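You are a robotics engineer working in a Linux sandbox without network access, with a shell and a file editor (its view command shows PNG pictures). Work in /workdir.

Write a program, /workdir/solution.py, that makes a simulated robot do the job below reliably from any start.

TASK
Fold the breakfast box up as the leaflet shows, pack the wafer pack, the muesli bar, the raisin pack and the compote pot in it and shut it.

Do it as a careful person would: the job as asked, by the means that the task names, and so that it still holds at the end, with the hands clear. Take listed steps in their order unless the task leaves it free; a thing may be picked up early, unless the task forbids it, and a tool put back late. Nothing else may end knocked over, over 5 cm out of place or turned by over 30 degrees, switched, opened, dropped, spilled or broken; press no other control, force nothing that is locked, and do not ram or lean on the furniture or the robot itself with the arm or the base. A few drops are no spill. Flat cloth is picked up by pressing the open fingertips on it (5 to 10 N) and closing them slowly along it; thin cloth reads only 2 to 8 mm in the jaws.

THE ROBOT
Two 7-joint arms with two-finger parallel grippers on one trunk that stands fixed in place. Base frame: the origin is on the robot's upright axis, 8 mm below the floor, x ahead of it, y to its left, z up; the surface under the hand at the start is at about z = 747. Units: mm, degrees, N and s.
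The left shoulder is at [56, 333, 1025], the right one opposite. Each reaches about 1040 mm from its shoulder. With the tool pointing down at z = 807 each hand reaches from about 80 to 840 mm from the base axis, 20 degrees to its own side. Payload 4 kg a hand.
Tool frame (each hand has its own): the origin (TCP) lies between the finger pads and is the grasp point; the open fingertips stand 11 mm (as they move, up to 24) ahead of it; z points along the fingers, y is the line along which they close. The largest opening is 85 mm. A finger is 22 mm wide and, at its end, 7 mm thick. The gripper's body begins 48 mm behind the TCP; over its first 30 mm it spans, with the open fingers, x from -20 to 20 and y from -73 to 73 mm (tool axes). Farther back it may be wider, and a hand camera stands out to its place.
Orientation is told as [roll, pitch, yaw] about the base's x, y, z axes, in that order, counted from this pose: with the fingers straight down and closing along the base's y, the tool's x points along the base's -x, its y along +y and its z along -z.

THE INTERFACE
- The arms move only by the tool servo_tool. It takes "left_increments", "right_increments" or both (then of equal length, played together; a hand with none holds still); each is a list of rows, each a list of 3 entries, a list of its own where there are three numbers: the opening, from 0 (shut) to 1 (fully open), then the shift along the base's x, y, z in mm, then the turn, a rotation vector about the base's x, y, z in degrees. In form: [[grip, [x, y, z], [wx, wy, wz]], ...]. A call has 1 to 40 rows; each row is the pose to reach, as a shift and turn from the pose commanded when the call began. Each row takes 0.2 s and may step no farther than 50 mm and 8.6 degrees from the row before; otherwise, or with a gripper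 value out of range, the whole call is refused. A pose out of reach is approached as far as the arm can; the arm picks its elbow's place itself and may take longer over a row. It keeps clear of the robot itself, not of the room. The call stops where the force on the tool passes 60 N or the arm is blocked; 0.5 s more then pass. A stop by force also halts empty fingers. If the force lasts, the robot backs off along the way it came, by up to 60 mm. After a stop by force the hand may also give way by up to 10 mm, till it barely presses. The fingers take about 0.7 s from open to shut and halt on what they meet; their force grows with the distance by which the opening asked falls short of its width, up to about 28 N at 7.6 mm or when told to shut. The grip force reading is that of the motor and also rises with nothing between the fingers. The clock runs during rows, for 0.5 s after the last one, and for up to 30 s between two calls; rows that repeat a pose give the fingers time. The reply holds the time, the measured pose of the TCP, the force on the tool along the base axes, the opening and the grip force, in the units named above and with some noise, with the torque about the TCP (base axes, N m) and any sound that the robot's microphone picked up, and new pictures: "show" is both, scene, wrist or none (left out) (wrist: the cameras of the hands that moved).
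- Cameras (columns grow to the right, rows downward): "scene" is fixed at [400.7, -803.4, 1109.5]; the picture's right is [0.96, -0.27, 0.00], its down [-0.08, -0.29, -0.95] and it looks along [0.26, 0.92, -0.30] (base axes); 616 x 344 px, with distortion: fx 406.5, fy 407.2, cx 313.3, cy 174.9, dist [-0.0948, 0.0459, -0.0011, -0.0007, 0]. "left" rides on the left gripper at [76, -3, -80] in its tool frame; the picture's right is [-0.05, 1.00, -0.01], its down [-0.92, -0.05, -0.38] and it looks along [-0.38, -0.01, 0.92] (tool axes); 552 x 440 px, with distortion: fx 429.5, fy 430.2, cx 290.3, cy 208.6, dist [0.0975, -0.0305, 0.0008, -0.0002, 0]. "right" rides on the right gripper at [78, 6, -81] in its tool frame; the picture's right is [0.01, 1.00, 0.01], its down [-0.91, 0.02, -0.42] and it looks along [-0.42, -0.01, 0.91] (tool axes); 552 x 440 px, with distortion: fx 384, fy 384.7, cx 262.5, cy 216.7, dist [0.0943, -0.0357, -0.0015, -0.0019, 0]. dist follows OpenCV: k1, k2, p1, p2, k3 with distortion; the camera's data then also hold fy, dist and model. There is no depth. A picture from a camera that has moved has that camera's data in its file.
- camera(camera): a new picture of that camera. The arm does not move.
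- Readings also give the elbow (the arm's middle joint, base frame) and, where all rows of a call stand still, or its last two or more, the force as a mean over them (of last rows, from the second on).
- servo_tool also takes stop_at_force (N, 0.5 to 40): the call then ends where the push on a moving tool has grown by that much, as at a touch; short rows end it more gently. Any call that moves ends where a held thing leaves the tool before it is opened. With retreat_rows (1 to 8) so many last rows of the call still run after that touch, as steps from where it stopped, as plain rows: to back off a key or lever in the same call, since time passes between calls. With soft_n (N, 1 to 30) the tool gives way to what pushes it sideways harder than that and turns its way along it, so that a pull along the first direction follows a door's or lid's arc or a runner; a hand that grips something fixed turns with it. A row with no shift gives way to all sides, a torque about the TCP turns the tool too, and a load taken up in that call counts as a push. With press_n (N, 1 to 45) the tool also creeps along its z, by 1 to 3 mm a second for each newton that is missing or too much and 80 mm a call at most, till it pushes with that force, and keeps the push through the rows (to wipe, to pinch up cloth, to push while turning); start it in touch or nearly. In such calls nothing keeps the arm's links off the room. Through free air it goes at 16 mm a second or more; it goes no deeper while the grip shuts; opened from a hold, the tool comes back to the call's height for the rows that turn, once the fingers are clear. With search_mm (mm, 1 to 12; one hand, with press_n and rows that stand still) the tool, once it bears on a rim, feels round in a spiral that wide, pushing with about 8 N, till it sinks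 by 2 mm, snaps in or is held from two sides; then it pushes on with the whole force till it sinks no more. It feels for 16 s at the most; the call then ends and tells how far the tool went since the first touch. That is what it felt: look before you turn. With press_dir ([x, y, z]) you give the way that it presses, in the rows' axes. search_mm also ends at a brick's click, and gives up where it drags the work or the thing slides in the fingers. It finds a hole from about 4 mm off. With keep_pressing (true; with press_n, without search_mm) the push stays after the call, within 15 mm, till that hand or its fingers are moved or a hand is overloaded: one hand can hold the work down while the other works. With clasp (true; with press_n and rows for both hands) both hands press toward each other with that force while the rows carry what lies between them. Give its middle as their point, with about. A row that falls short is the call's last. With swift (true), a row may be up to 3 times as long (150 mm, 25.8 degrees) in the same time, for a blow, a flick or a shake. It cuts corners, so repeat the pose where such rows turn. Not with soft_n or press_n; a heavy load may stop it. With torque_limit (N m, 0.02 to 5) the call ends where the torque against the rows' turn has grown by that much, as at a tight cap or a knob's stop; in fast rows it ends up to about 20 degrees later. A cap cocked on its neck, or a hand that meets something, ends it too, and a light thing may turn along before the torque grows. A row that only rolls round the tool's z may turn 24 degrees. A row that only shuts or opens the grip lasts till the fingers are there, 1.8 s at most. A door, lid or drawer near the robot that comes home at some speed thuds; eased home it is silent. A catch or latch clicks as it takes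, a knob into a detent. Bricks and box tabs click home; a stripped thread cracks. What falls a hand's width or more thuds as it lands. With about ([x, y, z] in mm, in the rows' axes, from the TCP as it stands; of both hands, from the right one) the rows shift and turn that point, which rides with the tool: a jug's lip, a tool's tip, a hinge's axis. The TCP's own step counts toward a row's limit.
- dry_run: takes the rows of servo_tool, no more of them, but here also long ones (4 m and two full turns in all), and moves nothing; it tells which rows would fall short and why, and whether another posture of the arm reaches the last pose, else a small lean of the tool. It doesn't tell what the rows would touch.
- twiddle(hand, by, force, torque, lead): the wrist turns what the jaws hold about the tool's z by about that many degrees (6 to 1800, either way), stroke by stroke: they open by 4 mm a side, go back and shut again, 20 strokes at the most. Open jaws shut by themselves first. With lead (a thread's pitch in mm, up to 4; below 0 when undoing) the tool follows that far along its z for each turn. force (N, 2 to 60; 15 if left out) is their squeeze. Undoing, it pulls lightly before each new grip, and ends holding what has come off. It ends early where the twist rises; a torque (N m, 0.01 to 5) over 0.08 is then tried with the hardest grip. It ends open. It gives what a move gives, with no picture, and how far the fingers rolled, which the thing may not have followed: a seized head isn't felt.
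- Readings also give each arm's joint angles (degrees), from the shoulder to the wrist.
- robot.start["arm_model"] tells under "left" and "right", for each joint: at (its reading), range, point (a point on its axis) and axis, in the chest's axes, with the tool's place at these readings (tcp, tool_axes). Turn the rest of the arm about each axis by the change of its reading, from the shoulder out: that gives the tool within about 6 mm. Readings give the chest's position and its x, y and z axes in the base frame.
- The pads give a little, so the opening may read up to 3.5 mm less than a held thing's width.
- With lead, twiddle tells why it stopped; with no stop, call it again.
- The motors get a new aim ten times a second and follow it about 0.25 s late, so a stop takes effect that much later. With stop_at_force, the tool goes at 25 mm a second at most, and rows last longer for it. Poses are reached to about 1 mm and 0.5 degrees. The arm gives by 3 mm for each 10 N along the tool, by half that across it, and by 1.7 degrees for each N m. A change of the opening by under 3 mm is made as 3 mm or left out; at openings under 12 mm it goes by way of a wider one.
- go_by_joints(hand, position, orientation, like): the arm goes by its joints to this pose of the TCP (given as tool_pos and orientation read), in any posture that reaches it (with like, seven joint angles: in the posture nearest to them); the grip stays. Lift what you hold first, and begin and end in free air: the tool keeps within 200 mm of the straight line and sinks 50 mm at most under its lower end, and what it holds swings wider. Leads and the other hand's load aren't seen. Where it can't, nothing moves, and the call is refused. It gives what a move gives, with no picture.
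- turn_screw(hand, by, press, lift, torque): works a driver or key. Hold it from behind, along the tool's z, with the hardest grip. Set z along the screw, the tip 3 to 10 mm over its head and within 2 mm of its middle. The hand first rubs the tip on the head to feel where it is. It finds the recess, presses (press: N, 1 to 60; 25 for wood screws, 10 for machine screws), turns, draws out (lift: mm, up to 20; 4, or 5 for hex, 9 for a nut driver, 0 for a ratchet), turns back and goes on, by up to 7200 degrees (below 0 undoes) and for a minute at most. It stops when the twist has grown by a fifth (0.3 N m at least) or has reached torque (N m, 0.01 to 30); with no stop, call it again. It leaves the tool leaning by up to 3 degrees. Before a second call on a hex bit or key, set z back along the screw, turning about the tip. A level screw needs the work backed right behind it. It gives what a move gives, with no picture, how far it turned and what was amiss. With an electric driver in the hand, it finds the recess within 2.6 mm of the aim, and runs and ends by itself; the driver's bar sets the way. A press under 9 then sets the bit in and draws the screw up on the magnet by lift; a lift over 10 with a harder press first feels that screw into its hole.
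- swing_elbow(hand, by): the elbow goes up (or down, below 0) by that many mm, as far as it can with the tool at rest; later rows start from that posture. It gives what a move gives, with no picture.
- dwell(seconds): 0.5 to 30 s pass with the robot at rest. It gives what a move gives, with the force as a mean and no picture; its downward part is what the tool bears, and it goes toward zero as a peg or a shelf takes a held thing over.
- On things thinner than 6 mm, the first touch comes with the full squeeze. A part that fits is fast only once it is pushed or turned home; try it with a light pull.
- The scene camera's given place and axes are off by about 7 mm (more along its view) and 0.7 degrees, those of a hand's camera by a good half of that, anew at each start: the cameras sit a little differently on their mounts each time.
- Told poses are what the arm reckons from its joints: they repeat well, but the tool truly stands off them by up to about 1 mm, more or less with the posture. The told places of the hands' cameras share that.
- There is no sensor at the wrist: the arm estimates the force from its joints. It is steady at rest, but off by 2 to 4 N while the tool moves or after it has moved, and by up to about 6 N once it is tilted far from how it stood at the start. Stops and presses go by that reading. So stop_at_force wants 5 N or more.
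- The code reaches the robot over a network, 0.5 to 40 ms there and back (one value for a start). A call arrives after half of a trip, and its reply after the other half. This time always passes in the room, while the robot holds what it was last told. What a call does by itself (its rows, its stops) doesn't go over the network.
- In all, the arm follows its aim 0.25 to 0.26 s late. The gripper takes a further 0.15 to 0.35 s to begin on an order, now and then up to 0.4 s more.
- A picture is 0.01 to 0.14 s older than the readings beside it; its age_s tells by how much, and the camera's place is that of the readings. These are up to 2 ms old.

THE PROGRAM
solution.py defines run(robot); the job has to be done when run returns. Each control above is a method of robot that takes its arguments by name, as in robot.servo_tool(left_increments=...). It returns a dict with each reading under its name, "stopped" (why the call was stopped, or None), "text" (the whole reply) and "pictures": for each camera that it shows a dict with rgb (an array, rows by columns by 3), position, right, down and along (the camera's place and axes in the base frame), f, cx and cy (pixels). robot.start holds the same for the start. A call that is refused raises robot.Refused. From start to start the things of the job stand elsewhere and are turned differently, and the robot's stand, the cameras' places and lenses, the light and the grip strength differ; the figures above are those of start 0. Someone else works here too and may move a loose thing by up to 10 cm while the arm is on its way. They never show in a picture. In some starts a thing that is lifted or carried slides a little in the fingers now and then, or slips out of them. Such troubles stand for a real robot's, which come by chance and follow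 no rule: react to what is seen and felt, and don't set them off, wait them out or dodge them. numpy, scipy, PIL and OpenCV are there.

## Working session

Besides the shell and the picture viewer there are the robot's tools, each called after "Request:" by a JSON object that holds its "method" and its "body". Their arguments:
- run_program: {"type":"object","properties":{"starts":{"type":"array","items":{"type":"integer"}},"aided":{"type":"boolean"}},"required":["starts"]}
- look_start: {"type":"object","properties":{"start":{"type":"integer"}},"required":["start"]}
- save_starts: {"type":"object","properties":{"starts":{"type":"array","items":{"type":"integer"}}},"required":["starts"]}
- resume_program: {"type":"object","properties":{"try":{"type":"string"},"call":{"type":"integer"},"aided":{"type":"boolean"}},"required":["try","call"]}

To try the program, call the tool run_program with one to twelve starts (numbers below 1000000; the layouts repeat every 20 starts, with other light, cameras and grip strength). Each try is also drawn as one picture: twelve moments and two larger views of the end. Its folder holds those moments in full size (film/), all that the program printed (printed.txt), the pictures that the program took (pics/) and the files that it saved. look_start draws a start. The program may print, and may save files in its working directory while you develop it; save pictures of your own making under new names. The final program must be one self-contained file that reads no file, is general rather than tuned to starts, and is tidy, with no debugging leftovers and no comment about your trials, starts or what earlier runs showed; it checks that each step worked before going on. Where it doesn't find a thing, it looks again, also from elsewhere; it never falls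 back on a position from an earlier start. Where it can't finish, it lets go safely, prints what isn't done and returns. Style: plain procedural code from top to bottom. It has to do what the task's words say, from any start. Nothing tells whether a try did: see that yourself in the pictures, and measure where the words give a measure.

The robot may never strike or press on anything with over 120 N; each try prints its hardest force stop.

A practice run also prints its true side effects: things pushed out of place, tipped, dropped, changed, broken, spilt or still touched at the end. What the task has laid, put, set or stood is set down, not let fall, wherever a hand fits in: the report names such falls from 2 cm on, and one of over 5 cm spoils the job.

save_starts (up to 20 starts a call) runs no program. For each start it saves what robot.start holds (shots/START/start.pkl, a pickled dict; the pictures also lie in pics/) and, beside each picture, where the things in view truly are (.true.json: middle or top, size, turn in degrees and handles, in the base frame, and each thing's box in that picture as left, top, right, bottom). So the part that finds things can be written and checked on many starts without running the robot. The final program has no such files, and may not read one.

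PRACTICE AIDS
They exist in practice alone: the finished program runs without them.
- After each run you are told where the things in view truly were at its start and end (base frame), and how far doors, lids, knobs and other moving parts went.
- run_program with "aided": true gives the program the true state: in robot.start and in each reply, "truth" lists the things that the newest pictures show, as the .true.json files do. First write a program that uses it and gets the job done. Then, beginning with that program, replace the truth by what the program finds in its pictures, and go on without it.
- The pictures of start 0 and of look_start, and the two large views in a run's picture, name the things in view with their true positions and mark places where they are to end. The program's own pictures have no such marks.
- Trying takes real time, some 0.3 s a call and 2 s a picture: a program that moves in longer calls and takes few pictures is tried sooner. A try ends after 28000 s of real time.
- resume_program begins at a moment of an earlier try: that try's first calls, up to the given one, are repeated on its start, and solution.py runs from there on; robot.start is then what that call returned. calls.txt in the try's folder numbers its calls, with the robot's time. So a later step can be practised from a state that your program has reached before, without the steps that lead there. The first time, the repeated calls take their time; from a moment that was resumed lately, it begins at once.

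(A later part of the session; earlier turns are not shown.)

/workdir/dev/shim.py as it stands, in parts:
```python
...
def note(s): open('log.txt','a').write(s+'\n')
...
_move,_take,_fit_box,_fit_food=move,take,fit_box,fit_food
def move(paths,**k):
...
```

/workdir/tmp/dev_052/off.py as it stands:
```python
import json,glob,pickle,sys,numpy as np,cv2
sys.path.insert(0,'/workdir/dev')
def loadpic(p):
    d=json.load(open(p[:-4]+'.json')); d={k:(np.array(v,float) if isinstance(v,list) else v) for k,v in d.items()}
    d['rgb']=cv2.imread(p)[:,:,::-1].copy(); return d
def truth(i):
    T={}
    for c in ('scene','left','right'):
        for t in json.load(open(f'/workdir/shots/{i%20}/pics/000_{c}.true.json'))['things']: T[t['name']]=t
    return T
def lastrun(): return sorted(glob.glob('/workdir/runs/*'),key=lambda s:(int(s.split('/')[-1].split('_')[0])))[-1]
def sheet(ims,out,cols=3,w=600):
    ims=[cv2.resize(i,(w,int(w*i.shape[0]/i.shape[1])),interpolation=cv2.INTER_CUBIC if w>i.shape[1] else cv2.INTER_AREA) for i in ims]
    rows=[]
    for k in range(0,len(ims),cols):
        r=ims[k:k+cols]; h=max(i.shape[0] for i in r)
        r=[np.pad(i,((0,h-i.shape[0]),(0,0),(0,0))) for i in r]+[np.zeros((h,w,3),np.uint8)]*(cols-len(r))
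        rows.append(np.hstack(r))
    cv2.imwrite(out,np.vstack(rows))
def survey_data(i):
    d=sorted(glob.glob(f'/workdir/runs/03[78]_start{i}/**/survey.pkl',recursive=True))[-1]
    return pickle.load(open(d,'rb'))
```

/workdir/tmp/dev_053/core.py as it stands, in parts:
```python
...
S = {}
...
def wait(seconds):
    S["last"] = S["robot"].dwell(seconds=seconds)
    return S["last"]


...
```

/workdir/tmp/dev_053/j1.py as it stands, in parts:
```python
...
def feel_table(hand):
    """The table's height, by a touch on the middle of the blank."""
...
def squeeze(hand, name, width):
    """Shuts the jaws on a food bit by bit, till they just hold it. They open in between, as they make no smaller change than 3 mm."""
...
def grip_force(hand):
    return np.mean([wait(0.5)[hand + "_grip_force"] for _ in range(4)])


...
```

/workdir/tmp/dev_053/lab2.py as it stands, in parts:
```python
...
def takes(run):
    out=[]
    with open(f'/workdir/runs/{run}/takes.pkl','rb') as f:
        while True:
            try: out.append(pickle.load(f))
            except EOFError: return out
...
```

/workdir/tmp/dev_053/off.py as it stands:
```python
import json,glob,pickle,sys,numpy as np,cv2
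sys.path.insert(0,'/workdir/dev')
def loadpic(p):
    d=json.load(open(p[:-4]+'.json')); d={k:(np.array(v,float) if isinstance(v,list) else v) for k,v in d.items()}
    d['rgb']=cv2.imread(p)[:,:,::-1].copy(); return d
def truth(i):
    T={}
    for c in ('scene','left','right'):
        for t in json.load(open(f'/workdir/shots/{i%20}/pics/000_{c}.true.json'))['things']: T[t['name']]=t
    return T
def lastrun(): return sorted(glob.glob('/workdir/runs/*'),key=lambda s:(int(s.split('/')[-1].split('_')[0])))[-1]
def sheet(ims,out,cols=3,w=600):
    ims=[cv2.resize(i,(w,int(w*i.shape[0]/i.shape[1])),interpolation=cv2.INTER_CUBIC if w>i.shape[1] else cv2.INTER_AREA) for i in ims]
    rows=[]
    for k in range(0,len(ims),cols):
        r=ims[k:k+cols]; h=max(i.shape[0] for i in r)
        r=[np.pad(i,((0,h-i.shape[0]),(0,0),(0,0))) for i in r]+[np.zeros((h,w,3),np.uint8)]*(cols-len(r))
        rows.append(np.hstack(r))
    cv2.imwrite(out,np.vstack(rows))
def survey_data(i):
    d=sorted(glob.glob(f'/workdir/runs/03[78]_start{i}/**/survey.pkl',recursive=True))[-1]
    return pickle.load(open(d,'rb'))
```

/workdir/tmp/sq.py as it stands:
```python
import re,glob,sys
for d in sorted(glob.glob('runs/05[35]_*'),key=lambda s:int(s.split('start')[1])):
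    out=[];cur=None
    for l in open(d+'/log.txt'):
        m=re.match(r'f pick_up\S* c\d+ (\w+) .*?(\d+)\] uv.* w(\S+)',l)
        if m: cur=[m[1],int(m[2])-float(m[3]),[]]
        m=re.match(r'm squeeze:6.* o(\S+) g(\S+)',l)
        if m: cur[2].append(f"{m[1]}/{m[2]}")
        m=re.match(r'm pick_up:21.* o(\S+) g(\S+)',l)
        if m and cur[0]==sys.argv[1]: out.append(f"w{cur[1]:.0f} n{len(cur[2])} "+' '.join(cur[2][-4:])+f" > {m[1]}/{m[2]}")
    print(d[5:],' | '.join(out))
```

```bash
cd /workdir && grep -v squeeze runs/055_start14/log.txt | grep -E '^(f|!!|m set_down|m put_by|b.*q=0\.[0-6])' | sed -n '/thud/,$p' | cut -c1-140 | head -40; grep -B2 -m1 thud runs/055_start14/log.txt | cut -c1-140;  grep -B1 -m1 '!! set_down' runs/055_start13/log.txt | cut -c1-140; grep -E 'q=0.00' runs/055_start14/log.txt | cut -c1-150
```

```text
!! set_down:4<pack:11 heard: thud
!! set_down:4<pack:11 stopped in row 21 (left hand): the held thing left the tool; the commanded pose is now the measured one
f see_packed:3<pack:14 c474 muesli q=0.93 [650, 134, 301, 106, 32] uv[146.7, -226.1] err [0.1, -8.0] w2.2
f spot_food:2<close_up:6 c477 muesli q=0.89 [651, 141, 301, 99, 30] uv[147.4, -233.3] err [0.8, -0.8] w0.3
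f spot_food:2<close_up:6 c477 muesli q=0.89 [651, 141, 301, 99, 30] uv[147.4, -233.3] err [0.8, -0.8] w0.3
f pick_up:8<pack:4 c481 muesli q=1.18 [649, 142, 302, 99, 30] uv[145.4, -234.1] err [-1.2, -0.0] w0.3
m set_down:4<pack:11 c526 t=904 l[38.0, -0.3, 42.6] F[0, 0, 1] o30.0 g2
m set_down:7<pack:11 c531 t=911 l[38.2, -0.7, 15.8] F[-1, -1, 1] o30.0 g3
!! set_down:7<pack:11 stopped in row 7 (left hand): the force on the tool changed by as much as was asked; the commanded pose now lies on th
b look_at_box:18<see_packed:2 c536 q=0.00 [493.2, -84.6, 176.5] Rbe=83 Bw=33 box[2.2, 39.4, 0.7] -0.5
f see_packed:3<pack:14 c538 muesli q=1.11 [541, -92, 270, 99, 30] uv[47.5, -36.2] err [-2.1, 0.7] w0.3
f see_packed:3<shove:4 c540 muesli q=1.13 [541, -92, 270, 99, 30] uv[47.6, -34.8] err [-2.1, 1.5] w0.3
f see_packed:3<shove:4 c545 muesli q=1.05 [555, -94, 266, 99, 30] uv[61.6, -33.8] err [-2.1, 0.5] w0.3
f see_packed:3<shove:4 c547 muesli q=1.05 [555, -93, 266, 99, 30] uv[61.6, -34.6] err [-2.1, 1.3] w0.3
f see_packed:3<shove:4 c549 wafer  q=1.19 [440, -119, 87, 96, 43] uv[-51.8, -1.7] err [-1.2, 0.4] w-0.7
f see_packed:3<shove:4 c554 wafer  q=1.18 [434, -118, 86, 96, 43] uv[-57.4, -2.1] err [-0.6, 1.4] w-0.7
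f pick_up:8<pack:4 c557 raisin q=1.06 [678, -413, 293, 56, 38] uv[204.1, 277.7] err [-2.0, -0.2] w-0.7
m set_down:4<pack:11 c602 t=1010 r[5.6, -49.8, 40.4] F[0, 1, 0] o38.4 g4
m set_down:7<pack:11 c607 t=1016 r[5.5, -49.9, 9.2] F[0, 1, 1] o38.4 g4
f see_packed:3<pack:14 c612 raisin q=1.15 [500, -73, 356, 56, 38] uv[5.4, -50.7] err [-1.0, 0.9] w-0.7
f pick_up:8<pack:4 c615 compot q=1.25 [466, -487, 0, 52, 52] uv[-2.8, 364.3] err [-0.0, 0.2] w-1.3
m set_down:4<pack:11 c659 t=1087 r[5.4, 17.7, 40.4] F[-1, 0, -1] o50.4 g0
f see_packed:3<pack:14 c672 compot q=0.22 [485, -120, 0, 56, 56] uv[-7.3, -3.3] err [21.8, 177.1] w3.4
f spot_food:2<close_up:6 c675 compot q=0.76 [464, -289, 0, 54, 54] uv[-17.6, 167.0] err [1.0, 7.8] w1.1
f pick_up:8<pack:4 c679 compot q=0.78 [467, -297, 0, 54, 54] uv[-13.9, 174.8] err [4.2, -0.2] w1.1
f pick_up:8<pack:4 c681 compot q=0.82 [468, -298, 0, 55, 55] uv[-13.1, 175.5] err [5.0, -1.0] w1.9
m set_down:4<pack:11 c761 t=1220 r[5.9, 15.9, 40.3] F[1, 0, -1] o51.2 g2
m set_down:7<pack:11 c766 t=1226 r[5.3, 16.3, 7.5] F[0, -1, -1] o51.2 g3
f see_packed:3<pack:14 c771 compot q=0.82 [493, -140, 0, 51, 51] uv[2.6, 17.0] err [1.6, -0.5] w-2.1
f see_packed:3<pack_food:9 c773 wafer  q=1.19 [434, -118, 86, 96, 43] uv[-57.0, -2.2] err [-0.6, 1.4] w-0.7
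f see_packed:3<pack_food:9 c775 muesli q=1.06 [555, -93, 266, 99, 30] uv[61.6, -34.4] err [-2.1, 1.3] w0.3
f see_packed:3<pack_food:9 c777 compot q=0.83 [492, -140, 0, 51, 51] uv[2.0, 17.1] err [1.2, -0.5] w-2.1
f see_packed:3<pack_food:9 c779 raisin q=1.14 [500, -73, 356, 56, 38] uv[5.7, -50.7] err [-1.0, 0.9] w-0.7
!h set_down:4<pack:11 stopped in row 21 (left hand): the held thing left the tool; the commanded pose is now the measured one
m set_down:4<pack:11 c465 t=812 l[124.2, -188.6, 210.7] F[-1, 1, 0] o28.9 g0
!! set_down:4<pack:11 heard: thud
m set_down:4<pack:11 c515 t=867 l[121.6, 213.5, 72.9] F[-2, 0, 1] o32.0 g0
!! set_down:4<pack:11 stopped in row 9 (left hand): the held thing left the tool; the commanded pose is now the measured one
b look_at_box:18<see_packed:2 c536 q=0.00 [493.2, -84.6, 176.5] Rbe=83 Bw=33 box[2.2, 39.4, 0.7] -0.5
```

```bash
cd /workdir && for n in wafer raisin compot; do echo $n; python3 tmp/sq.py $n | grep -E 'start(6|10|17|14|3) '; done; grep -B3 -A4 'o29.3 g18' runs/055_start17/log.txt | cut -c1-110; grep -E 'c6[45][0-9] ' runs/055_start14/log.txt | cut -c1-110; grep -c '!h squeeze' runs/05[35]*/log.txt | tr '\n' ' ' | sed 's/runs\/05._start//g;s/\/log.txt//g'; grep -B1 -A1 '!h squeeze' runs/055_start10/log.txt | cut -c1-110; python3 - <<'E'
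import sys; sys.path.insert(0,'/workdir/dev')
from lab2 import *
for t in takes('055_start14'):
    if t['call'] in (615,679,777): print(t['call'],t['truth']['compote pot'])
last=None
for t in takes('055_start10'):
    b=t['truth'].get('muesli bar')
    if b and b!=last and t['call']>60: print(t['call'],{k:v for k,v in b.items() if k not in('name','box')}) if {k:v for k,v in b.items() if k in('centre',)}!={k:v for k,v in (last or {}).items() if k in('centre',)} else 0
    last=b
E
```

```text
wafer
053_start3 w45 n4 45.2/0 45.2/0 45.2/0 44.5/1 > 44.5/1 | w45 n4 44.9/0 44.9/0 44.9/0 44.5/1 > 44.5/1
053_start6 w46 n8 46.1/1 46.1/0 46.1/0 45.7/2 > 45.7/1 | w46 n7 46.1/0 46.1/0 46.1/0 45.7/1 > 45.7/1
055_start10 w47 n5 48.1/0 47.1/1 47.6/1 47.1/2 > 47.1/2 | w47 n5 48.1/0 47.1/1 47.1/0 47.1/2 > 47.1/2
055_start14 w44 n8 44.5/0 43.6/1 43.9/0 43.6/1 > 43.6/2 | w44 n6 44.5/0 44.5/0 44.5/0 43.6/1 > 43.6/1
055_start17 w43 n6 43.2/0 43.2/0 43.2/0 42.9/1 > 42.9/1 | w43 n7 43.2/0 42.9/1 42.9/0 42.9/2 > 42.9/1
raisin
053_start3 w44 n4 45.2/0 43.9/0 43.5/2 43.2/2 > 43.2/2
053_start6 w39 n9 37.4/0 36.7/1 36.7/2 36.0/5 > 36.0/4
055_start10 w44 n6 43.9/0 43.9/0 43.7/1 43.2/2 > 43.2/2 | w44 n7 43.7/2 43.7/1 43.2/2 42.3/6 > 42.3/6
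055_start14 w39 n6 39.3/1 38.7/2 38.7/2 38.4/3 > 38.4/4
055_start17 w44 n4 43.5/0 43.5/0 43.2/1 42.9/2 > 42.9/2
compot
053_start3 w56 n8 56.1/0 55.8/1 55.8/0 55.1/2 > 55.1/3
053_start6 w55 n9 54.4/0 53.6/0 53.3/2 52.9/4 > 52.9/4
055_start10 w50 n8 49.2/0 48.8/0 48.8/2 48.3/3 > 48.3/4
055_start14 w53 n7 52.0/1 51.6/2 51.6/2 51.6/2 > 51.6/2 | w53 n6 52.4/0 52.0/2 51.6/2 51.6/2 > 51.6/2 | w53 n12 52.4/0 51.6/1 51.2/1 51.2/2 > 51.2/2
055_start17 w49 n8 48.4/0 48.1/1 48.1/2 48.1/2 > 48.1/2
m squeeze:6<pick_up:19 c492 t=837 l[65.1, 382.5, 6.6] F[0, 0, 1] o30.7 g1
m squeeze:5<pick_up:19 c497 t=843 l[65.3, 382.5, 6.9] F[0, 0, 1] o33.9 g0
!h squeeze:6<pick_up:19 stopped in row 5 (left hand): the held thing left the tool; the commanded pose is now 
m squeeze:6<pick_up:19 c499 t=845 l[64.5, 382.1, 5.8] F[0, -1, 1] o29.3 g18
m squeeze:5<pick_up:19 c504 t=851 l[64.6, 382.1, 6.2] F[0, -1, 1] o33.6 g0
m squeeze:6<pick_up:19 c505 t=853 l[64.6, 382.3, 6.1] F[0, 0, 1] o30.4 g3
m pick_up:21<pack:4 c510 t=858 l[65.0, 381.9, 18.2] F[-2, -2, -1] o30.4 g2
m set_down:4<pack:11 c515 t=866 l[36.4, 0.1, 41.0] F[-1, 0, 0] o30.4 g3
m squeeze:5<pick_up:19 c642 t=1065 r[-2.6, 364.1, 6.6] F[0, 1, 0] o55.6 g0
m squeeze:6<pick_up:19 c643 t=1067 r[-2.5, 364.1, 5.9] F[0, 1, 0] o51.6 g2
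m squeeze:5<pick_up:19 c648 t=1072 r[-2.5, 364.1, 6.7] F[0, 1, -1] o55.2 g0
m squeeze:6<pick_up:19 c649 t=1074 r[-2.5, 364.1, 6.1] F[0, 1, 0] o51.6 g2
m pick_up:21<pack:4 c654 t=1079 r[-3.4, 364.2, 18.2] F[-1, 0, -1] o51.6 g2
m set_down:4<pack:11 c659 t=1087 r[5.4, 17.7, 40.4] F[-1, 0, -1] o50.4 g0
0:1 1:3 2:0 3:1 4:5 5:0 6:3 7:1 8:0 9:1 10:7 11:2 12:1 13:0 14:3 15:1 16:1 17:7 18:4 19:1 m squeeze:5<pick_up:19 c119 t=190 l[172.3, 283.0, 6.5] F[2, 0, 0] o32.4 g0
!h squeeze:6<pick_up:19 stopped in row 5 (left hand): the held thing left the tool; the commanded pose is now 
m squeeze:6<pick_up:19 c121 t=193 l[172.2, 283.2, 5.3] F[2, 1, 0] o28.3 g0
--
m squeeze:5<pick_up:19 c519 t=864 l[284.9, 167.3, 5.4] F[2, 3, -2] o30.4 g0
!h squeeze:6<pick_up:19 stopped in row 5 (left hand): the held thing left the tool; the commanded pose is now 
m squeeze:6<pick_up:19 c521 t=867 l[285.2, 167.0, 5.2] F[1, 4, -2] o26.9 g0
m squeeze:5<pick_up:19 c526 t=872 l[284.8, 167.2, 6.2] F[1, 3, -1] o29.7 g0
!h squeeze:6<pick_up:19 stopped in row 5 (left hand): the held thing left the tool; the commanded pose is now 
m squeeze:6<pick_up:19 c528 t=875 l[284.8, 167.1, 6.1] F[2, 3, -1] o26.5 g0
m squeeze:5<pick_up:19 c533 t=880 l[284.8, 167.1, 6.3] F[1, 3, -1] o29.2 g0
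!h squeeze:6<pick_up:19 stopped in row 5 (left hand): the held thing left the tool; the commanded pose is now 
m squeeze:6<pick_up:19 c535 t=883 l[284.8, 167.1, 6.2] F[2, 3, -1] o26.0 g2
m squeeze:5<pick_up:19 c540 t=888 l[284.7, 167.1, 6.2] F[1, 1, -1] o28.8 g0
!h squeeze:6<pick_up:19 stopped in row 5 (left hand): the held thing left the tool; the commanded pose is now 
m squeeze:6<pick_up:19 c542 t=891 l[284.7, 167.0, 6.2] F[1, 1, -1] o25.5 g3
--
m squeeze:5<pick_up:19 c609 t=980 r[-53.8, -556.5, 6.4] F[-1, 0, -1] o46.5 g0
!h squeeze:6<pick_up:19 stopped in row 5 (right hand): the held thing left the tool; the commanded pose is now
m squeeze:6<pick_up:19 c611 t=983 r[-53.8, -556.4, 6.3] F[-2, 0, -1] o43.2 g2
--
m squeeze:5<pick_up:19 c685 t=1083 r[38.7, -568.3, 6.3] F[-1, 0, 2] o51.3 g0
!h squeeze:6<pick_up:19 stopped in row 5 (right hand): the held thing left the tool; the commanded pose is now
m squeeze:6<pick_up:19 c687 t=1086 r[37.6, -567.7, 5.0] F[-1, 1, 3] o48.3 g3
615 {'name': 'compote pot', 'centre': [466.0, -487.0, 751.0], 'size': [53.0, 53.0, 23.0], 'yaw': 28.0, 'tilt': 0, 'foot_top_z': [739.0, 763.0]}
679 {'name': 'compote pot', 'centre': [463.0, -297.0, 751.0], 'size': [53.0, 53.0, 23.0], 'yaw': -129.0, 'tilt': 180, 'foot_top_z': [739.0, 763.0]}
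777 {'name': 'compote pot', 'centre': [491.0, -140.0, 754.0], 'size': [53.0, 53.0, 23.0], 'yaw': -132.0, 'tilt': 180, 'foot_top_z': [742.0, 766.0]}
159 {'centre': [691.0, 264.0, 755.0], 'size': [97.0, 30.0, 18.0], 'yaw': 0.0, 'tilt': 0, 'foot_top_z': [747.0, 764.0]}
562 {'centre': [450.0, 92.0, 758.0], 'size': [97.0, 30.0, 18.0], 'yaw': 92.0, 'tilt': 0, 'foot_top_z': [750.0, 767.0]}
569 {'centre': [473.0, 92.0, 758.0], 'size': [97.0, 30.0, 18.0], 'yaw': 92.0, 'tilt': 0, 'foot_top_z': [749.0, 767.0]}
733 {'centre': [473.0, 99.0, 758.0], 'size': [97.0, 30.0, 18.0], 'yaw': 91.0, 'tilt': 0, 'foot_top_z': [749.0, 767.0]}
```

```bash
cd /workdir && sed -n '55,75p' runs/055_start10/log.txt | grep -E 'squeeze' | cut -c1-24,25-100 | awk '{print $2,$3,$4,$(NF-1),$NF}' | tr '\n' ';' | sed 's/<pick_up:19//g;s/squeeze//g'; cat > dev/x1.py <<'E'
def sq_test():
    hand='left'; tcp,axes,_=S['cmd'][hand]; S['cmd'][hand]=(tcp,axes,46.0)
    for rep in range(4):
        s=''
        for opening in np.arange(31.1-.15*rep,24,-.6):
            r0=_move({hand:(tcp,axes,opening+4.5)},hold=4,carrying=True); t=r0['time']
            r=_move({hand:(tcp,axes,opening)},hold=4,carrying=True); dt=r['time']-t
            f=grip_force(hand)
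            s+=f" | {opening:.1f}: {r0[hand+'_opening']}{'*' if r0['stopped'] else ''} {r[hand+'_opening']}/{r[hand+'_grip_force']}{'*' if r['stopped'] else ''} {dt:.1f}s {S['last'][hand+'_opening']}/{f:.1f}"
            if f>2.2: break
        note('T'+s)
        move({hand:(tcp,axes,44)},hold=3)
STEPS=[survey,sq_test]
E
./M -r 055_start10 survey -t 055_start10 88 -e x1
```

```text
:5 c89 t=153 o36.1 g0;:6 c90 t=155 o30.8 g0;:5 c95 t=160 o34.7 g0;:6 c96 t=162 o30.8 g0;:5 c101 t=168 o34.7 g0;:6 c102 t=170 o29.9 g0;:5 c107 t=175 o34.0 g0;:6 c108 t=177 o29.2 g1;:5 c113 t=183 o33.1 g0;:6 c114 t=185 o29.7 g1;:5 c119 t=190 o32.4 g0;:6 stopped in commanded po;:6 c121 t=193 o28.3 g0;:5 c126 t=198 o32.4 g0;:6 c127 t=200 o27.6 g1;:5 c132 t=206 o31.5 g0;:6 c133 t=208 o27.1 g2;:5 c138 t=213 o31.3 g0;try 055_start10 call 88
```

Request:
{"method": "resume_program", "body": {"try": "055_start10", "call": 88, "aided": true}}

```text
start 10: the program ran to its end; ended at 427 s after 221 calls; force stops 0; side effects: bb bar broken; picture: runs/056_start10/film.png
truly, at the start (base frame, mm): breakfast box middle [465.0, -18.0, 748.0], turned 180.0 degrees; wafer pack middle [352.0, 321.0, 757.0], turned 93.0 degrees; breakfast box inside top [465.0, -20.0, 749.0], turned 180.0 degrees; muesli bar middle [638.0, 262.0, 755.0], turned 2.0 degrees; raisin pack middle [282.0, -214.0, 757.0], turned -127.0 degrees; compote pot middle [463.0, -476.0, 758.0], turned -58.0 degrees; breakfast box lid middle [463.0, -239.0, 748.0], turned to 0.0 degrees (shut 90.0, open 0.0); breakfast box back wall middle [464.0, -131.0, 748.0], turned to -0.0 degrees (shut 90.0, open 0.0); breakfast box left lid wing middle [576.0, -244.0, 748.0], turned to 0.0 degrees (shut 90.0,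 open 0.0); breakfast box inner wall middle [466.0, 154.0, 748.0], turned to -0.0 degrees (shut 90.0, open 0.0); breakfast box left back ear middle [587.0, -132.0, 748.0], turned to 0.0 degrees (shut 90.0, open 0.0); breakfast box wall top middle [466.0, 125.0, 748.0], turned to -0.0 degrees (shut 90.0, open 0.0); breakfast box left front ear middle [589.0, 94.0, 748.0], turned to -0.0 degrees (shut 90.0, open 0.0); breakfast box front wall middle [466.0, 95.0, 748.0], turned to -0.0 degrees (shut 90.0, open 0.0); breakfast box lid flap middle [463.0, -343.0, 748.0], turned to 0.0 degrees (shut 90.0, open 0.0); breakfast box right lid wing middle [351.0, -242.0, 748.0], turned to 0.0 degrees (shut 90.0, open 0.0)
truly, at the end (base frame, mm): breakfast box middle [465.0, -18.0, 748.0], turned 180.0 degrees; wafer pack middle [363.0, 486.0, 757.0], turned 180.0 degrees; breakfast box inside top [465.0, -20.0, 750.0], turned 180.0 degrees; muesli bar middle [638.0, 264.0, 755.0], turned 2.0 degrees; raisin pack middle [282.0, -214.0, 757.0], turned -127.0 degrees; compote pot middle [463.0, -476.0, 758.0], turned -58.0 degrees; breakfast box left front ear middle [589.0, 94.0, 748.0], turned to 0.0 degrees (shut 90.0, open 0.0); breakfast box inner wall middle [466.0, 154.0, 748.0], turned to -0.0 degrees (shut 90.0, open 0.0); breakfast box wall top middle [466.0, 125.0, 748.0], turned to -0.0 degrees (shut 90.0, open 0.0); breakfast box front wall middle [466.0, 95.0, 748.0], turned to -0.0 degrees (shut 90.0, open 0.0); breakfast box left side middle [588.0, -19.0, 748.0], turned to 0.0 degrees (shut 90.0, open 0.0); breakfast box leaflet middle [759.0, -43.0, 879.0], turned -87.0 degrees; breakfast box lid flap middle [463.0, -343.0, 748.0], turned to 0.0 degrees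 (shut 90.0, open 0.0); breakfast box right front ear middle [343.0, 95.0, 748.0], turned to -0.0 degrees (shut 90.0, open 0.0); breakfast box lid middle [464.0, -239.0, 748.0], turned to -0.0 degrees (shut 90.0, open 0.0); short divider middle [382.0, -751.0, 770.0], turned -5.0 degrees
truly, parts that move: breakfast box lid turns from 90 (shut) to 0 (open) degrees: 0 at the start, 0 to 0 on the way, -0 at the end; breakfast box back wall turns from 90 (shut) to 0 (open) degrees: -0 at the start, -0 to -0 on the way, 0 at the end; breakfast box left lid wing turns from 90 (shut) to 0 (open) degrees: 0 at the start, 0 to 0 on the way, 0 at the end; breakfast box inner wall turns from 90 (shut) to 0 (open) degrees: -0 at the start, -0 to -0 on the way, -0 at the end; breakfast box left back ear turns from 90 (shut) to 0 (open) degrees: 0 at the start, 0 to 0 on the way, 0 at the end; breakfast box wall top turns from 90 (shut) to 0 (open) degrees: -0 at the start, -0 to -0 on the way, -0 at the end; breakfast box left front ear turns from 90 (shut) to 0 (open) degrees: -0 at the start, -0 to -0 on the way, 0 at the end; breakfast box front wall turns from 90 (shut) to 0 (open) degrees: -0 at the start, -0 to -0 on the way, -0 at the end
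```

```bash
cd /workdir && WD=900 ./G '^(T|XX)'
```

```text
# 056_start10
T | 31.1: 36.1 30.8/0.2 1.8s 30.8/0.1 | 30.5: 34.7 30.8/0.2 1.7s 30.8/0.1 | 29.9: 34.7 29.9/0.1 1.9s 29.9/0.1 | 29.3: 34.0 29.2/0.7 1.9s 29.2/0.9 | 28.7: 33.1 29.7/0.8 1.9s 29.7/0.9 | 28.1: 32.4 31.3/0.1* 1.9s 28.3/0.1 | 27.5: 32.4 27.6/0.8 1.9s 27.6/1.0 | 26.9: 31.5 27.1/1.3 1.7s 27.1/1.8 | 26.3: 31.3 27.1/2.4 1.9s 27.1/2.5
T | 31.0: 36.1 31.3/0.1 1.9s 31.3/0.1 | 30.4: 35.2 29.9/0.0 1.7s 29.9/0.1 | 29.8: 34.0 29.9/0.1 1.7s 29.9/0.0 | 29.1: 34.0 29.2/0.0 1.9s 29.2/0.1 | 28.5: 33.1 29.2/0.0 1.7s 29.2/0.1 | 27.9: 33.1 28.1/0.1 1.9s 28.1/0.1 | 27.3: 32.0 27.6/1.3 1.9s 27.6/1.4 | 26.7: 31.3 27.1/2.4 1.9s 27.1/2.4
T | 30.8: 35.2 31.3/0.0 1.7s 31.3/0.1 | 30.2: 35.2 29.9/0.0 1.7s 29.9/0.1 | 29.6: 34.0 29.9/0.1 1.9s 29.9/0.1 | 29.0: 33.1 29.2/0.2 1.7s 29.2/0.1 | 28.4: 33.1 28.1/0.1 1.9s 28.1/0.1 | 27.8: 32.0 28.1/0.2 1.9s 28.1/0.0 | 27.2: 32.0 27.6/1.3 1.9s 27.6/1.0 | 26.6: 31.5 27.1/1.8 1.7s 27.1/2.3
T | 30.7: 35.2 31.3/0.1 1.7s 31.3/0.0 | 30.1: 34.0 29.9/0.0 1.5s 29.9/0.0 | 29.4: 34.0 29.2/0.0 1.7s 29.2/0.0 | 28.8: 33.1 29.2/0.0 1.7s 29.2/0.1 | 28.2: 33.1 28.1/0.0 1.7s 28.1/0.1 | 27.6: 32.0 28.1/0.0 1.7s 28.1/0.1 | 27.0: 31.3 27.6/0.8 1.7s 27.6/1.0 | 26.4: 31.5 27.1/2.1 1.9s 27.1/1.6 | 25.8: 29.9 34.7/0.0* 2.0s 26.5/1.2 | 25.2: 29.2 27.6/2.0* 2.0s 26.0/1.0 | 24.6: 29.2 31.5/1.8* 1.9s 25.5/2.6
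```

```bash
cd /workdir && cat > tmp/sq2.py <<'E'
import re,glob,sys
for d in sorted(glob.glob(f'runs/{sys.argv[1]}_*'),key=lambda s:int(s.split('start')[1])):
    out=[];cur=None;fm={}
    for l in open(d+'/log.txt'):
        m=re.match(r'f pick_up\S* c\d+ (\w+)',l)
        if m: cur=m[1][0]
        m=re.match(r'm feel_table.* ([lr])\[.* o0.0 g(\S+)',l)
        if m: fm[m[1]]=m[2]
        m=re.match(r'!h squeeze.*\((\w)',l)
        if m: out.append(cur+m[1])
    print(d.split('start')[1],'/'.join(fm.values()),','.join(out),end=' | ')
E
python3 tmp/sq2.py '05[35]'; grep -A2 -E '^f pick_up.*compot' runs/055_start10/log.txt | cut -c1-100; cat > dev/x1.py <<'E'
def sq_test():
    hand='right'; tcp,axes,_=S['cmd'][hand]; S['cmd'][hand]=(tcp,axes,S['last'][hand+'_opening'])
    for gap in (4,8):
        s=''
        for opening in np.arange(50.6,46.9,-.25):
            r0=_move({hand:(tcp,axes,round(opening)+gap)},hold=4,carrying=True)
            r=_move({hand:(tcp,axes,opening)},hold=4,carrying=True)
            f=[wait(.5)[hand+'_grip_force'] for _ in range(8)]
            s+=f" | {opening:.2f}{'*' if r['stopped'] else ''} {S['last'][hand+'_opening']}/{np.mean(f):.1f}~{np.std(f):.1f}"
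        note('T'+s)
    r=_move({hand:(tcp,axes,0)},hold=6); note(f"T full {r[hand+'_opening']} {r[hand+'_grip_force']}"); wait(3)
    move({hand:(tcp,axes,64)},hold=3)
STEPS=[raise_lid,sq_test]
E
c=$(grep -A2 -E '^f pick_up.*compot' runs/055_start10/log.txt | grep -oE 'pick_up:18\S+ c[0-9]+' | grep -oE '[0-9]+$'); ./M -r 055_start10 raise_lid -t 055_start10 $c -e x1
```

```text
0 22/22 rl | 1 17/17 rr,ml,cr | 2 20/20  | 3 29/30 cr | 4 23/23 cr,cr,ml,rr,cr | 5 35/35  | 6 23/24 ml,rr,cr | 7 32/31 cr | 8 31/32  | 9 16/17 rl | 10 24/27 ml,ml,ml,ml,ml,rr,cr | 11 23/24 ml,cr | 12 27/28 cr | 13 36  | 14 20 cr,ml,rr | 15 16/15 ml | 16 18/21 rr | 17 16 ml,ml,ml,ml,ml,rr,cr | 18 17/16 ml,rr,rr,cr | 19 18/18 cr | f pick_up:8<pack:4 c640 compot q=1.28 [464, -476, 0, 49, 49] uv[38.1, -568.0] err [0.6, -0.0] w-0.7
m pick_up:17<pack:4 c641 t=1028 r[38.1, -567.8, 37.5] F[-1, -1, 2] o67.2 g0
m pick_up:18<pack:4 c642 t=1030 r[38.7, -568.2, 9.9] F[0, 0, 2] o67.2 g0
try 055_start10 call 642
```

```bash
cd /workdir && ls && wc -l dev/*.py && cat M && cat dev/x1.py
```

```text
B
F
G
L
M
R
dev
pics
runs
shots
solution.py
start0
tmp
   213 dev/core.py
    39 dev/e1.py
    57 dev/e2.py
    31 dev/e3.py
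    39 dev/e4.py
    37 dev/e5.py
    15 dev/ed.py
    26 dev/fitk.py
    28 dev/harness.py
   400 dev/j1.py
   447 dev/j2.py
    31 dev/lab.py
    41 dev/lab2.py
    22 dev/off.py
    32 dev/s1.py
   407 dev/see.py
    14 dev/sh.py
   101 dev/shim.py
    17 dev/t_meas.py
    13 dev/x1.py
    74 dev/xp.py
  2084 total
#!/usr/bin/env python3
# M [-r run stage] [-t run call] [-u stage] [-w fn,fn] [-x] [-e x1] [--final]
import glob,base64,pickle,argparse,zlib
a=argparse.ArgumentParser(); a.add_argument('-r',nargs=2); a.add_argument('-t',nargs=2); a.add_argument('-u'); a.add_argument('-e'); a.add_argument('-w',default=''); a.add_argument('-x',action='store_true'); a.add_argument('--final',action='store_true'); a=a.parse_args()
src='\n\n\n'.join(open(f'/workdir/dev/{f}.py').read().strip('\n') for f in ['core','see','j1','j2']+([] if a.final else ['shim'])+([a.e] if a.e else []))+'\n'
res=None
if a.r:
    d=glob.glob(f'/workdir/runs/{a.r[0]}')[0]; st=pickle.loads(zlib.decompress(open(f'{d}/state_{a.r[1]}.pkl','rb').read()))
    if a.t:
        with open(f'/workdir/runs/{a.t[0]}/takes.pkl','rb') as f:
            while True:
                try: t=pickle.load(f)
                except EOFError: break
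                if t['call']>int(a.t[1]): break
        st.update(t['S']); st['calls']=int(a.t[1]); st['stale']=True
    res=(a.r[1],base64.b64encode(zlib.compress(pickle.dumps(st))).decode()); print('try',d.split('/')[-1],'call',st['calls'])
if not a.final: src+=f'RESUME={res!r}\nUNTIL={a.u!r}\nWATCH={[w for w in a.w.split(",") if w]!r}\nEXTRA={a.x}\n'
compile(src,'solution.py','exec'); open('/workdir/solution.py','w').write(src)
def sq_test():
    hand='right'; tcp,axes,_=S['cmd'][hand]; S['cmd'][hand]=(tcp,axes,S['last'][hand+'_opening'])
    for gap in (4,8):
        s=''
        for opening in np.arange(50.6,46.9,-.25):
            r0=_move({hand:(tcp,axes,round(opening)+gap)},hold=4,carrying=True)
            r=_move({hand:(tcp,axes,opening)},hold=4,carrying=True)
            f=[wait(.5)[hand+'_grip_force'] for _ in range(8)]
            s+=f" | {opening:.2f}{'*' if r['stopped'] else ''} {S['last'][hand+'_opening']}/{np.mean(f):.1f}~{np.std(f):.1f}"
        note('T'+s)
    r=_move({hand:(tcp,axes,0)},hold=6); note(f"T full {r[hand+'_opening']} {r[hand+'_grip_force']}"); wait(3)
    move({hand:(tcp,axes,64)},hold=3)
STEPS=[raise_lid,sq_test]
```

```bash
cd /workdir && cat dev/core.py
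```

```text
import re

import numpy as np
import cv2
from scipy.spatial.transform import Rotation as Rot, Slerp

HANDS = ("left", "right")
DOWN = np.diag([-1.0, 1.0, -1.0])
JOINT_GIVE = 1e-6 * np.array([0.9, 0.85, 1.6, 1.35, 2.7, 2.5, 2.5])  # rad for each N mm
WRIST = 309.0  # from the wrist's centre to the TCP
U, V, W = np.eye(3)

# The blank in the box frame: panel -> (parent, the way out from its crease, the crease's place that way, outline).
PANELS = {
    "base": (None, U, 0, [(-96.5, -86.6), (96.5, -86.6), (96.5, 86.6), (-96.5, 86.6)]),
    "front wall": ("base", V, 86.6, [(-96.5, 86.6), (96.5, 86.6), (96.5, 139.6), (-96.5, 139.6)]),
    "wall top": ("front wall", V, 139.6, [(-92.5, 139.6), (92.5, 139.6), (92.5, 146.4), (-92.5, 146.4)]),
    "inner wall": ("wall top", V, 146.4, [(-92.5, 146.4), (92.5, 146.4), (90.7, 196.9), (-90.7, 196.9)]),
    "back wall": ("base", -V, 86.6, [(-96.5, -86.6), (96.5, -86.6), (96.5, -139.6), (-96.5, -139.6)]),
    "lid": ("back wall", -V, 139.6, [(-92.1, -139.6), (92.1, -139.6), (92.1, -302.6), (-92.1, -302.6)]),
    "flap": ("lid", -V, 302.6, [(-88, -302.6), (88, -302.6), (75.7, -347.4), (-75.7, -347.4)]),
}
SIDES = {1: "far", -1: "near"}
ENDS = {1: "front", -1: "back"}
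for s_, side_ in SIDES.items():
    PANELS[side_ + " side"] = ("base", s_ * U, 96.5, [(s_ * u_, v_) for u_, v_ in ((96.5, -83.2), (149.5, -83.2), (149.5, 83.2), (96.5, 83.2))])
    PANELS[side_ + " tab"] = ("inner wall", V, 196.9, [(s_ * u_, v_) for u_, v_ in ((35, 196.9), (70, 196.9), (69, 199.9), (36, 199.9))])
    PANELS[side_ + " wing"] = ("lid", s_ * U, 92.1, [(s_ * u_, v_) for u_, v_ in (
        (92.1, -145), (105, -150), (117, -160), (128, -176), (137.5, -195), (137.5, -278), (92.1, -296))])
    for t_, end_ in ENDS.items():
        PANELS[f"{side_} {end_} ear"] = (side_ + " side", t_ * V, 83.2, [(s_ * u_, t_ * v_) for u_, v_ in (
            (99, 83.2), (99, 143.1), (137.7, 143.1), (147.7, 123), (147.7, 83.2))])

# Food: name -> (usual length, width, height; hue of its colour against the table's tint, in degrees).
FOOD = {
    "wafer pack": ((101, 45.3, 22.5), 180),
    "muesli bar": ((105.5, 32.2, 18), 42),
    "compote pot": ((52.5, 52.5, 24), -33),
    "raisin pack": ((62, 42.1, 20.5), -69),
}
WAFERS, BAR, POT, RAISINS = FOOD
FLOOR = 3.0  # the card's thickness
MAP_CORNER, MAP_HALF, MAP_CELL = np.array([100.0, -760.0]), np.array([520.0, 760.0]), 2.0
S = {}


def unit(v):
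    v = np.asarray(v, float)
    return v / np.linalg.norm(v)


def rot(axis, degrees):
    return Rot.from_rotvec(unit(axis) * np.radians(degrees)).as_matrix()


def told_pose(reply, hand):
    axes = Rot.from_euler("xyz", reply[hand + "_orientation"], degrees=True).as_matrix() @ DOWN
    return np.array(reply[hand + "_tool_pos"], float), axes


def begin(robot):
    S.update(robot=robot, start=robot.start, last=robot.start, cmd={}, fix={h: np.zeros(6) for h in HANDS},
             grey={}, brown={}, angles={}, locked=[], food={}, held=None, table=742.0)
    for h in HANDS:
        S["cmd"][h] = (*told_pose(robot.start, h), min(85.0, robot.start[h + "_opening"]))


def resync(hand):
    S["cmd"][hand] = (*told_pose(S["last"], hand), S["cmd"][hand][2])


def between(a, b, t):
    turn = Rot.from_matrix(b[1] @ a[1].T).as_rotvec()
    return a[0] + (b[0] - a[0]) * t, Rot.from_rotvec(turn * t).as_matrix() @ a[1], a[2] + (b[2] - a[2]) * t


def split_up(paths, step, turn):
    """For each hand the rows from its commanded pose along its path, none longer than step (mm) or turn (degrees)."""
    rows, at = {h: [] for h in paths}, S["cmd"]
    for k in range(max(len(p) for p in paths.values())):
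        to = {h: p[min(k, len(p) - 1)] for h, p in paths.items()}
        n = 1
        for h in paths:
            angle = np.degrees(Rot.from_matrix(to[h][1] @ at[h][1].T).magnitude())
            n = max(n, int(np.ceil(np.linalg.norm(to[h][0] - at[h][0]) / step - 1e-6)), int(np.ceil(angle / turn - 1e-6)))
        for h in paths:
            rows[h] += [between(at[h], to[h], (i + 1) / n) for i in range(n)]
        at = to
    return rows


def move(paths, step=30.0, turn=7.0, hold=0, carrying=False, **options):
    """paths: hand -> (tcp, axes, opening mm), or a list of them; lists of equal length are played together.
    It goes on past rows that are out of reach and, unless carrying, past card that slides out of the fingers."""
    rows = split_up({h: (p if isinstance(p, list) else [p]) for h, p in paths.items()}, step, turn)
    rows = {h: r + r[-1:] * hold for h, r in rows.items()}
    for _ in range(12):
        call = {}
        for h in rows:
            p0, r0, _ = S["cmd"][h]
            call[h + "_increments"] = [
                [float(np.clip(g / 85.0, 0, 1)), (p - p0).tolist(), np.degrees(Rot.from_matrix(r @ r0.T).as_rotvec()).tolist()]
                for p, r, g in rows[h][:40]]
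        reply = S["last"] = S["robot"].servo_tool(**call, **options)
        short = re.findall(r"(left|right) hand out of reach.*?row (\d+)", reply["text"])
        ends = re.findall(r"row (\d+)", reply["stopped"])[:1] if reply["stopped"] else [row for _, row in short]
        done = max(map(int, ends), default=1 if reply["stopped"] else 40)
        S["cmd"].update({h: rows[h][:done][-1] for h in rows})
        for h in HANDS if reply["stopped"] else [h for h, _ in short]:
            resync(h)
        if reply["stopped"] and (carrying or "left the tool" not in reply["stopped"]):
            break
        rows = split_up({h: r[done - bool(reply["stopped"]):] for h, r in rows.items()}, step, turn)
        if not any(rows.values()):
            break
    return reply


def wait(seconds):
    S["last"] = S["robot"].dwell(seconds=seconds)
    return S["last"]


def jump(hand, pose, like=None):
    angles = Rot.from_matrix(pose[1] @ DOWN).as_euler("xyz", degrees=True)
    extra = {} if like is None else {"like": [float(a) for a in like]}
    S["last"] = S["robot"].go_by_joints(hand=hand, position=[float(x) for x in pose[0]], orientation=angles.tolist(), **extra)
    S["cmd"][hand] = (np.array(pose[0], float), pose[1], S["cmd"][hand][2])
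    return S["last"]


def tool_axes(z, x):
    z = unit(z)
    x = unit(np.asarray(x, float) - z * np.dot(x, z))
    return np.column_stack([x, np.cross(z, x), z])


def tip_reach(opening):
    """How far the fingertips stand ahead of the TCP."""
    return 11.0 - 44.0 + np.sqrt(57.5 ** 2 - (37.0 - (85.0 - opening) / 2) ** 2)


def project(pic, points):
    axes = np.array([pic["right"], pic["down"], pic["along"]], float)
    c = (np.asarray(points, float) - np.asarray(pic["position"], float)) @ axes.T
    depth = np.maximum(c[..., 2], 1e-3)
    x, y = c[..., 0] / depth, c[..., 1] / depth
    k1, k2, p1, p2, k3 = pic.get("dist", np.zeros(5))
    r2 = np.minimum(x * x + y * y, 1.3)
    radial = 1 + r2 * (k1 + r2 * (k2 + r2 * k3))
    u = x * radial + 2 * p1 * x * y + p2 * (r2 + 2 * x * x)
    v = y * radial + p1 * (r2 + 2 * y * y) + 2 * p2 * x * y
    return np.stack([pic["f"] * u + pic["cx"], pic.get("fy", pic["f"]) * v + pic["cy"]], -1)


def arm_frames(hand, joints):
    """TCP, tool axes, joint points and joint axes (base frame) at these joint angles."""
    start = S["start"]
    model = start["arm_model"][hand]
    chest = np.array(start["chest axes"], float).T
    turn, shift = chest, np.array(start["chest position"], float)
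    points, axes = [], []
    for at, point, axis, q in zip(model["at"], np.array(model["point"]), np.array(model["axis"]), joints):
        points.append(turn @ point + shift)
        axes.append(turn @ axis)
        step = rot(axis, q - at)
        shift = shift + turn @ (point - step @ point)
        turn = turn @ step
    return turn @ np.array(model["tcp"]) + shift, turn @ np.array(model["tool_axes"]).T, np.array(points), np.array(axes)


def jacobian(tcp, points, axes):
    return np.vstack([np.cross(axes, tcp - points).T, axes.T])


def solve_arm(hand, pose, seed):
    """Joint angles near seed that reach the pose with some play in every joint, or None."""
    limits = np.array(S["start"]["arm_model"][hand]["range"], float) + [4, -4]
    limits[3, 0] = 14
    q = np.clip(np.array(seed, float), *limits.T)
    weight = np.array([1, 1, 1, 300, 300, 300.0])
    for _ in range(60):
        tcp, axes, points, joint_axes = arm_frames(hand, q)
        error = np.r_[pose[0] - tcp, Rot.from_matrix(pose[1] @ axes.T).as_rotvec()] * weight
        if np.linalg.norm(error) < 0.5:
            return q
        jac = jacobian(tcp, points, joint_axes) * weight[:, None]
        step = np.degrees(jac.T @ np.linalg.solve(jac @ jac.T + 200 * np.eye(6), error))
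        q = np.clip(q + step * min(1, 20 / np.abs(step).max()), *limits.T)
    return None


def easy_posture(hand, pose):
    """An elbow-up posture that reaches the pose, with the wrist's last joint far from its ends."""
    side = 1 if hand == "left" else -1
    shoulder = np.array(S["start"]["arm_model"][hand]["point"][1])
    wrist = pose[0] - WRIST * pose[1][:, 2] - shoulder
    heading = np.degrees(np.arctan2(wrist[1], wrist[0]))
    seed = np.array([-side * (heading + 12 * side), 35, 22 * side, 75, -12 * side, 72, 0.0])
    axes = arm_frames(hand, seed)[1]
    seed[6] = np.degrees(np.arctan2(pose[1][:, 0] @ axes[:, 1], pose[1][:, 0] @ axes[:, 0])) * side
    return solve_arm(hand, pose, seed)


def pushing(hand, pose, force):
    """The pose to command so that the yielding arm stands at pose while its fingertips push with force."""
    joints = S["last"][hand + "_joint angles"]
    solved = solve_arm(hand, pose, joints)
    tcp, _, points, axes = arm_frames(hand, joints if solved is None else solved)
    jac, along = jacobian(tcp, points, axes), pose[1][:, 2]
    load = np.r_[force, np.cross(along * tip_reach(pose[2]), force)]
    give = jac @ (JOINT_GIVE * (jac.T @ load)) + np.r_[0.31 * along * (along @ force), 9e-6 * load[3:]]
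    return pose[0] + give[:3], Rot.from_rotvec(give[3:]).as_matrix() @ pose[1], pose[2]
```

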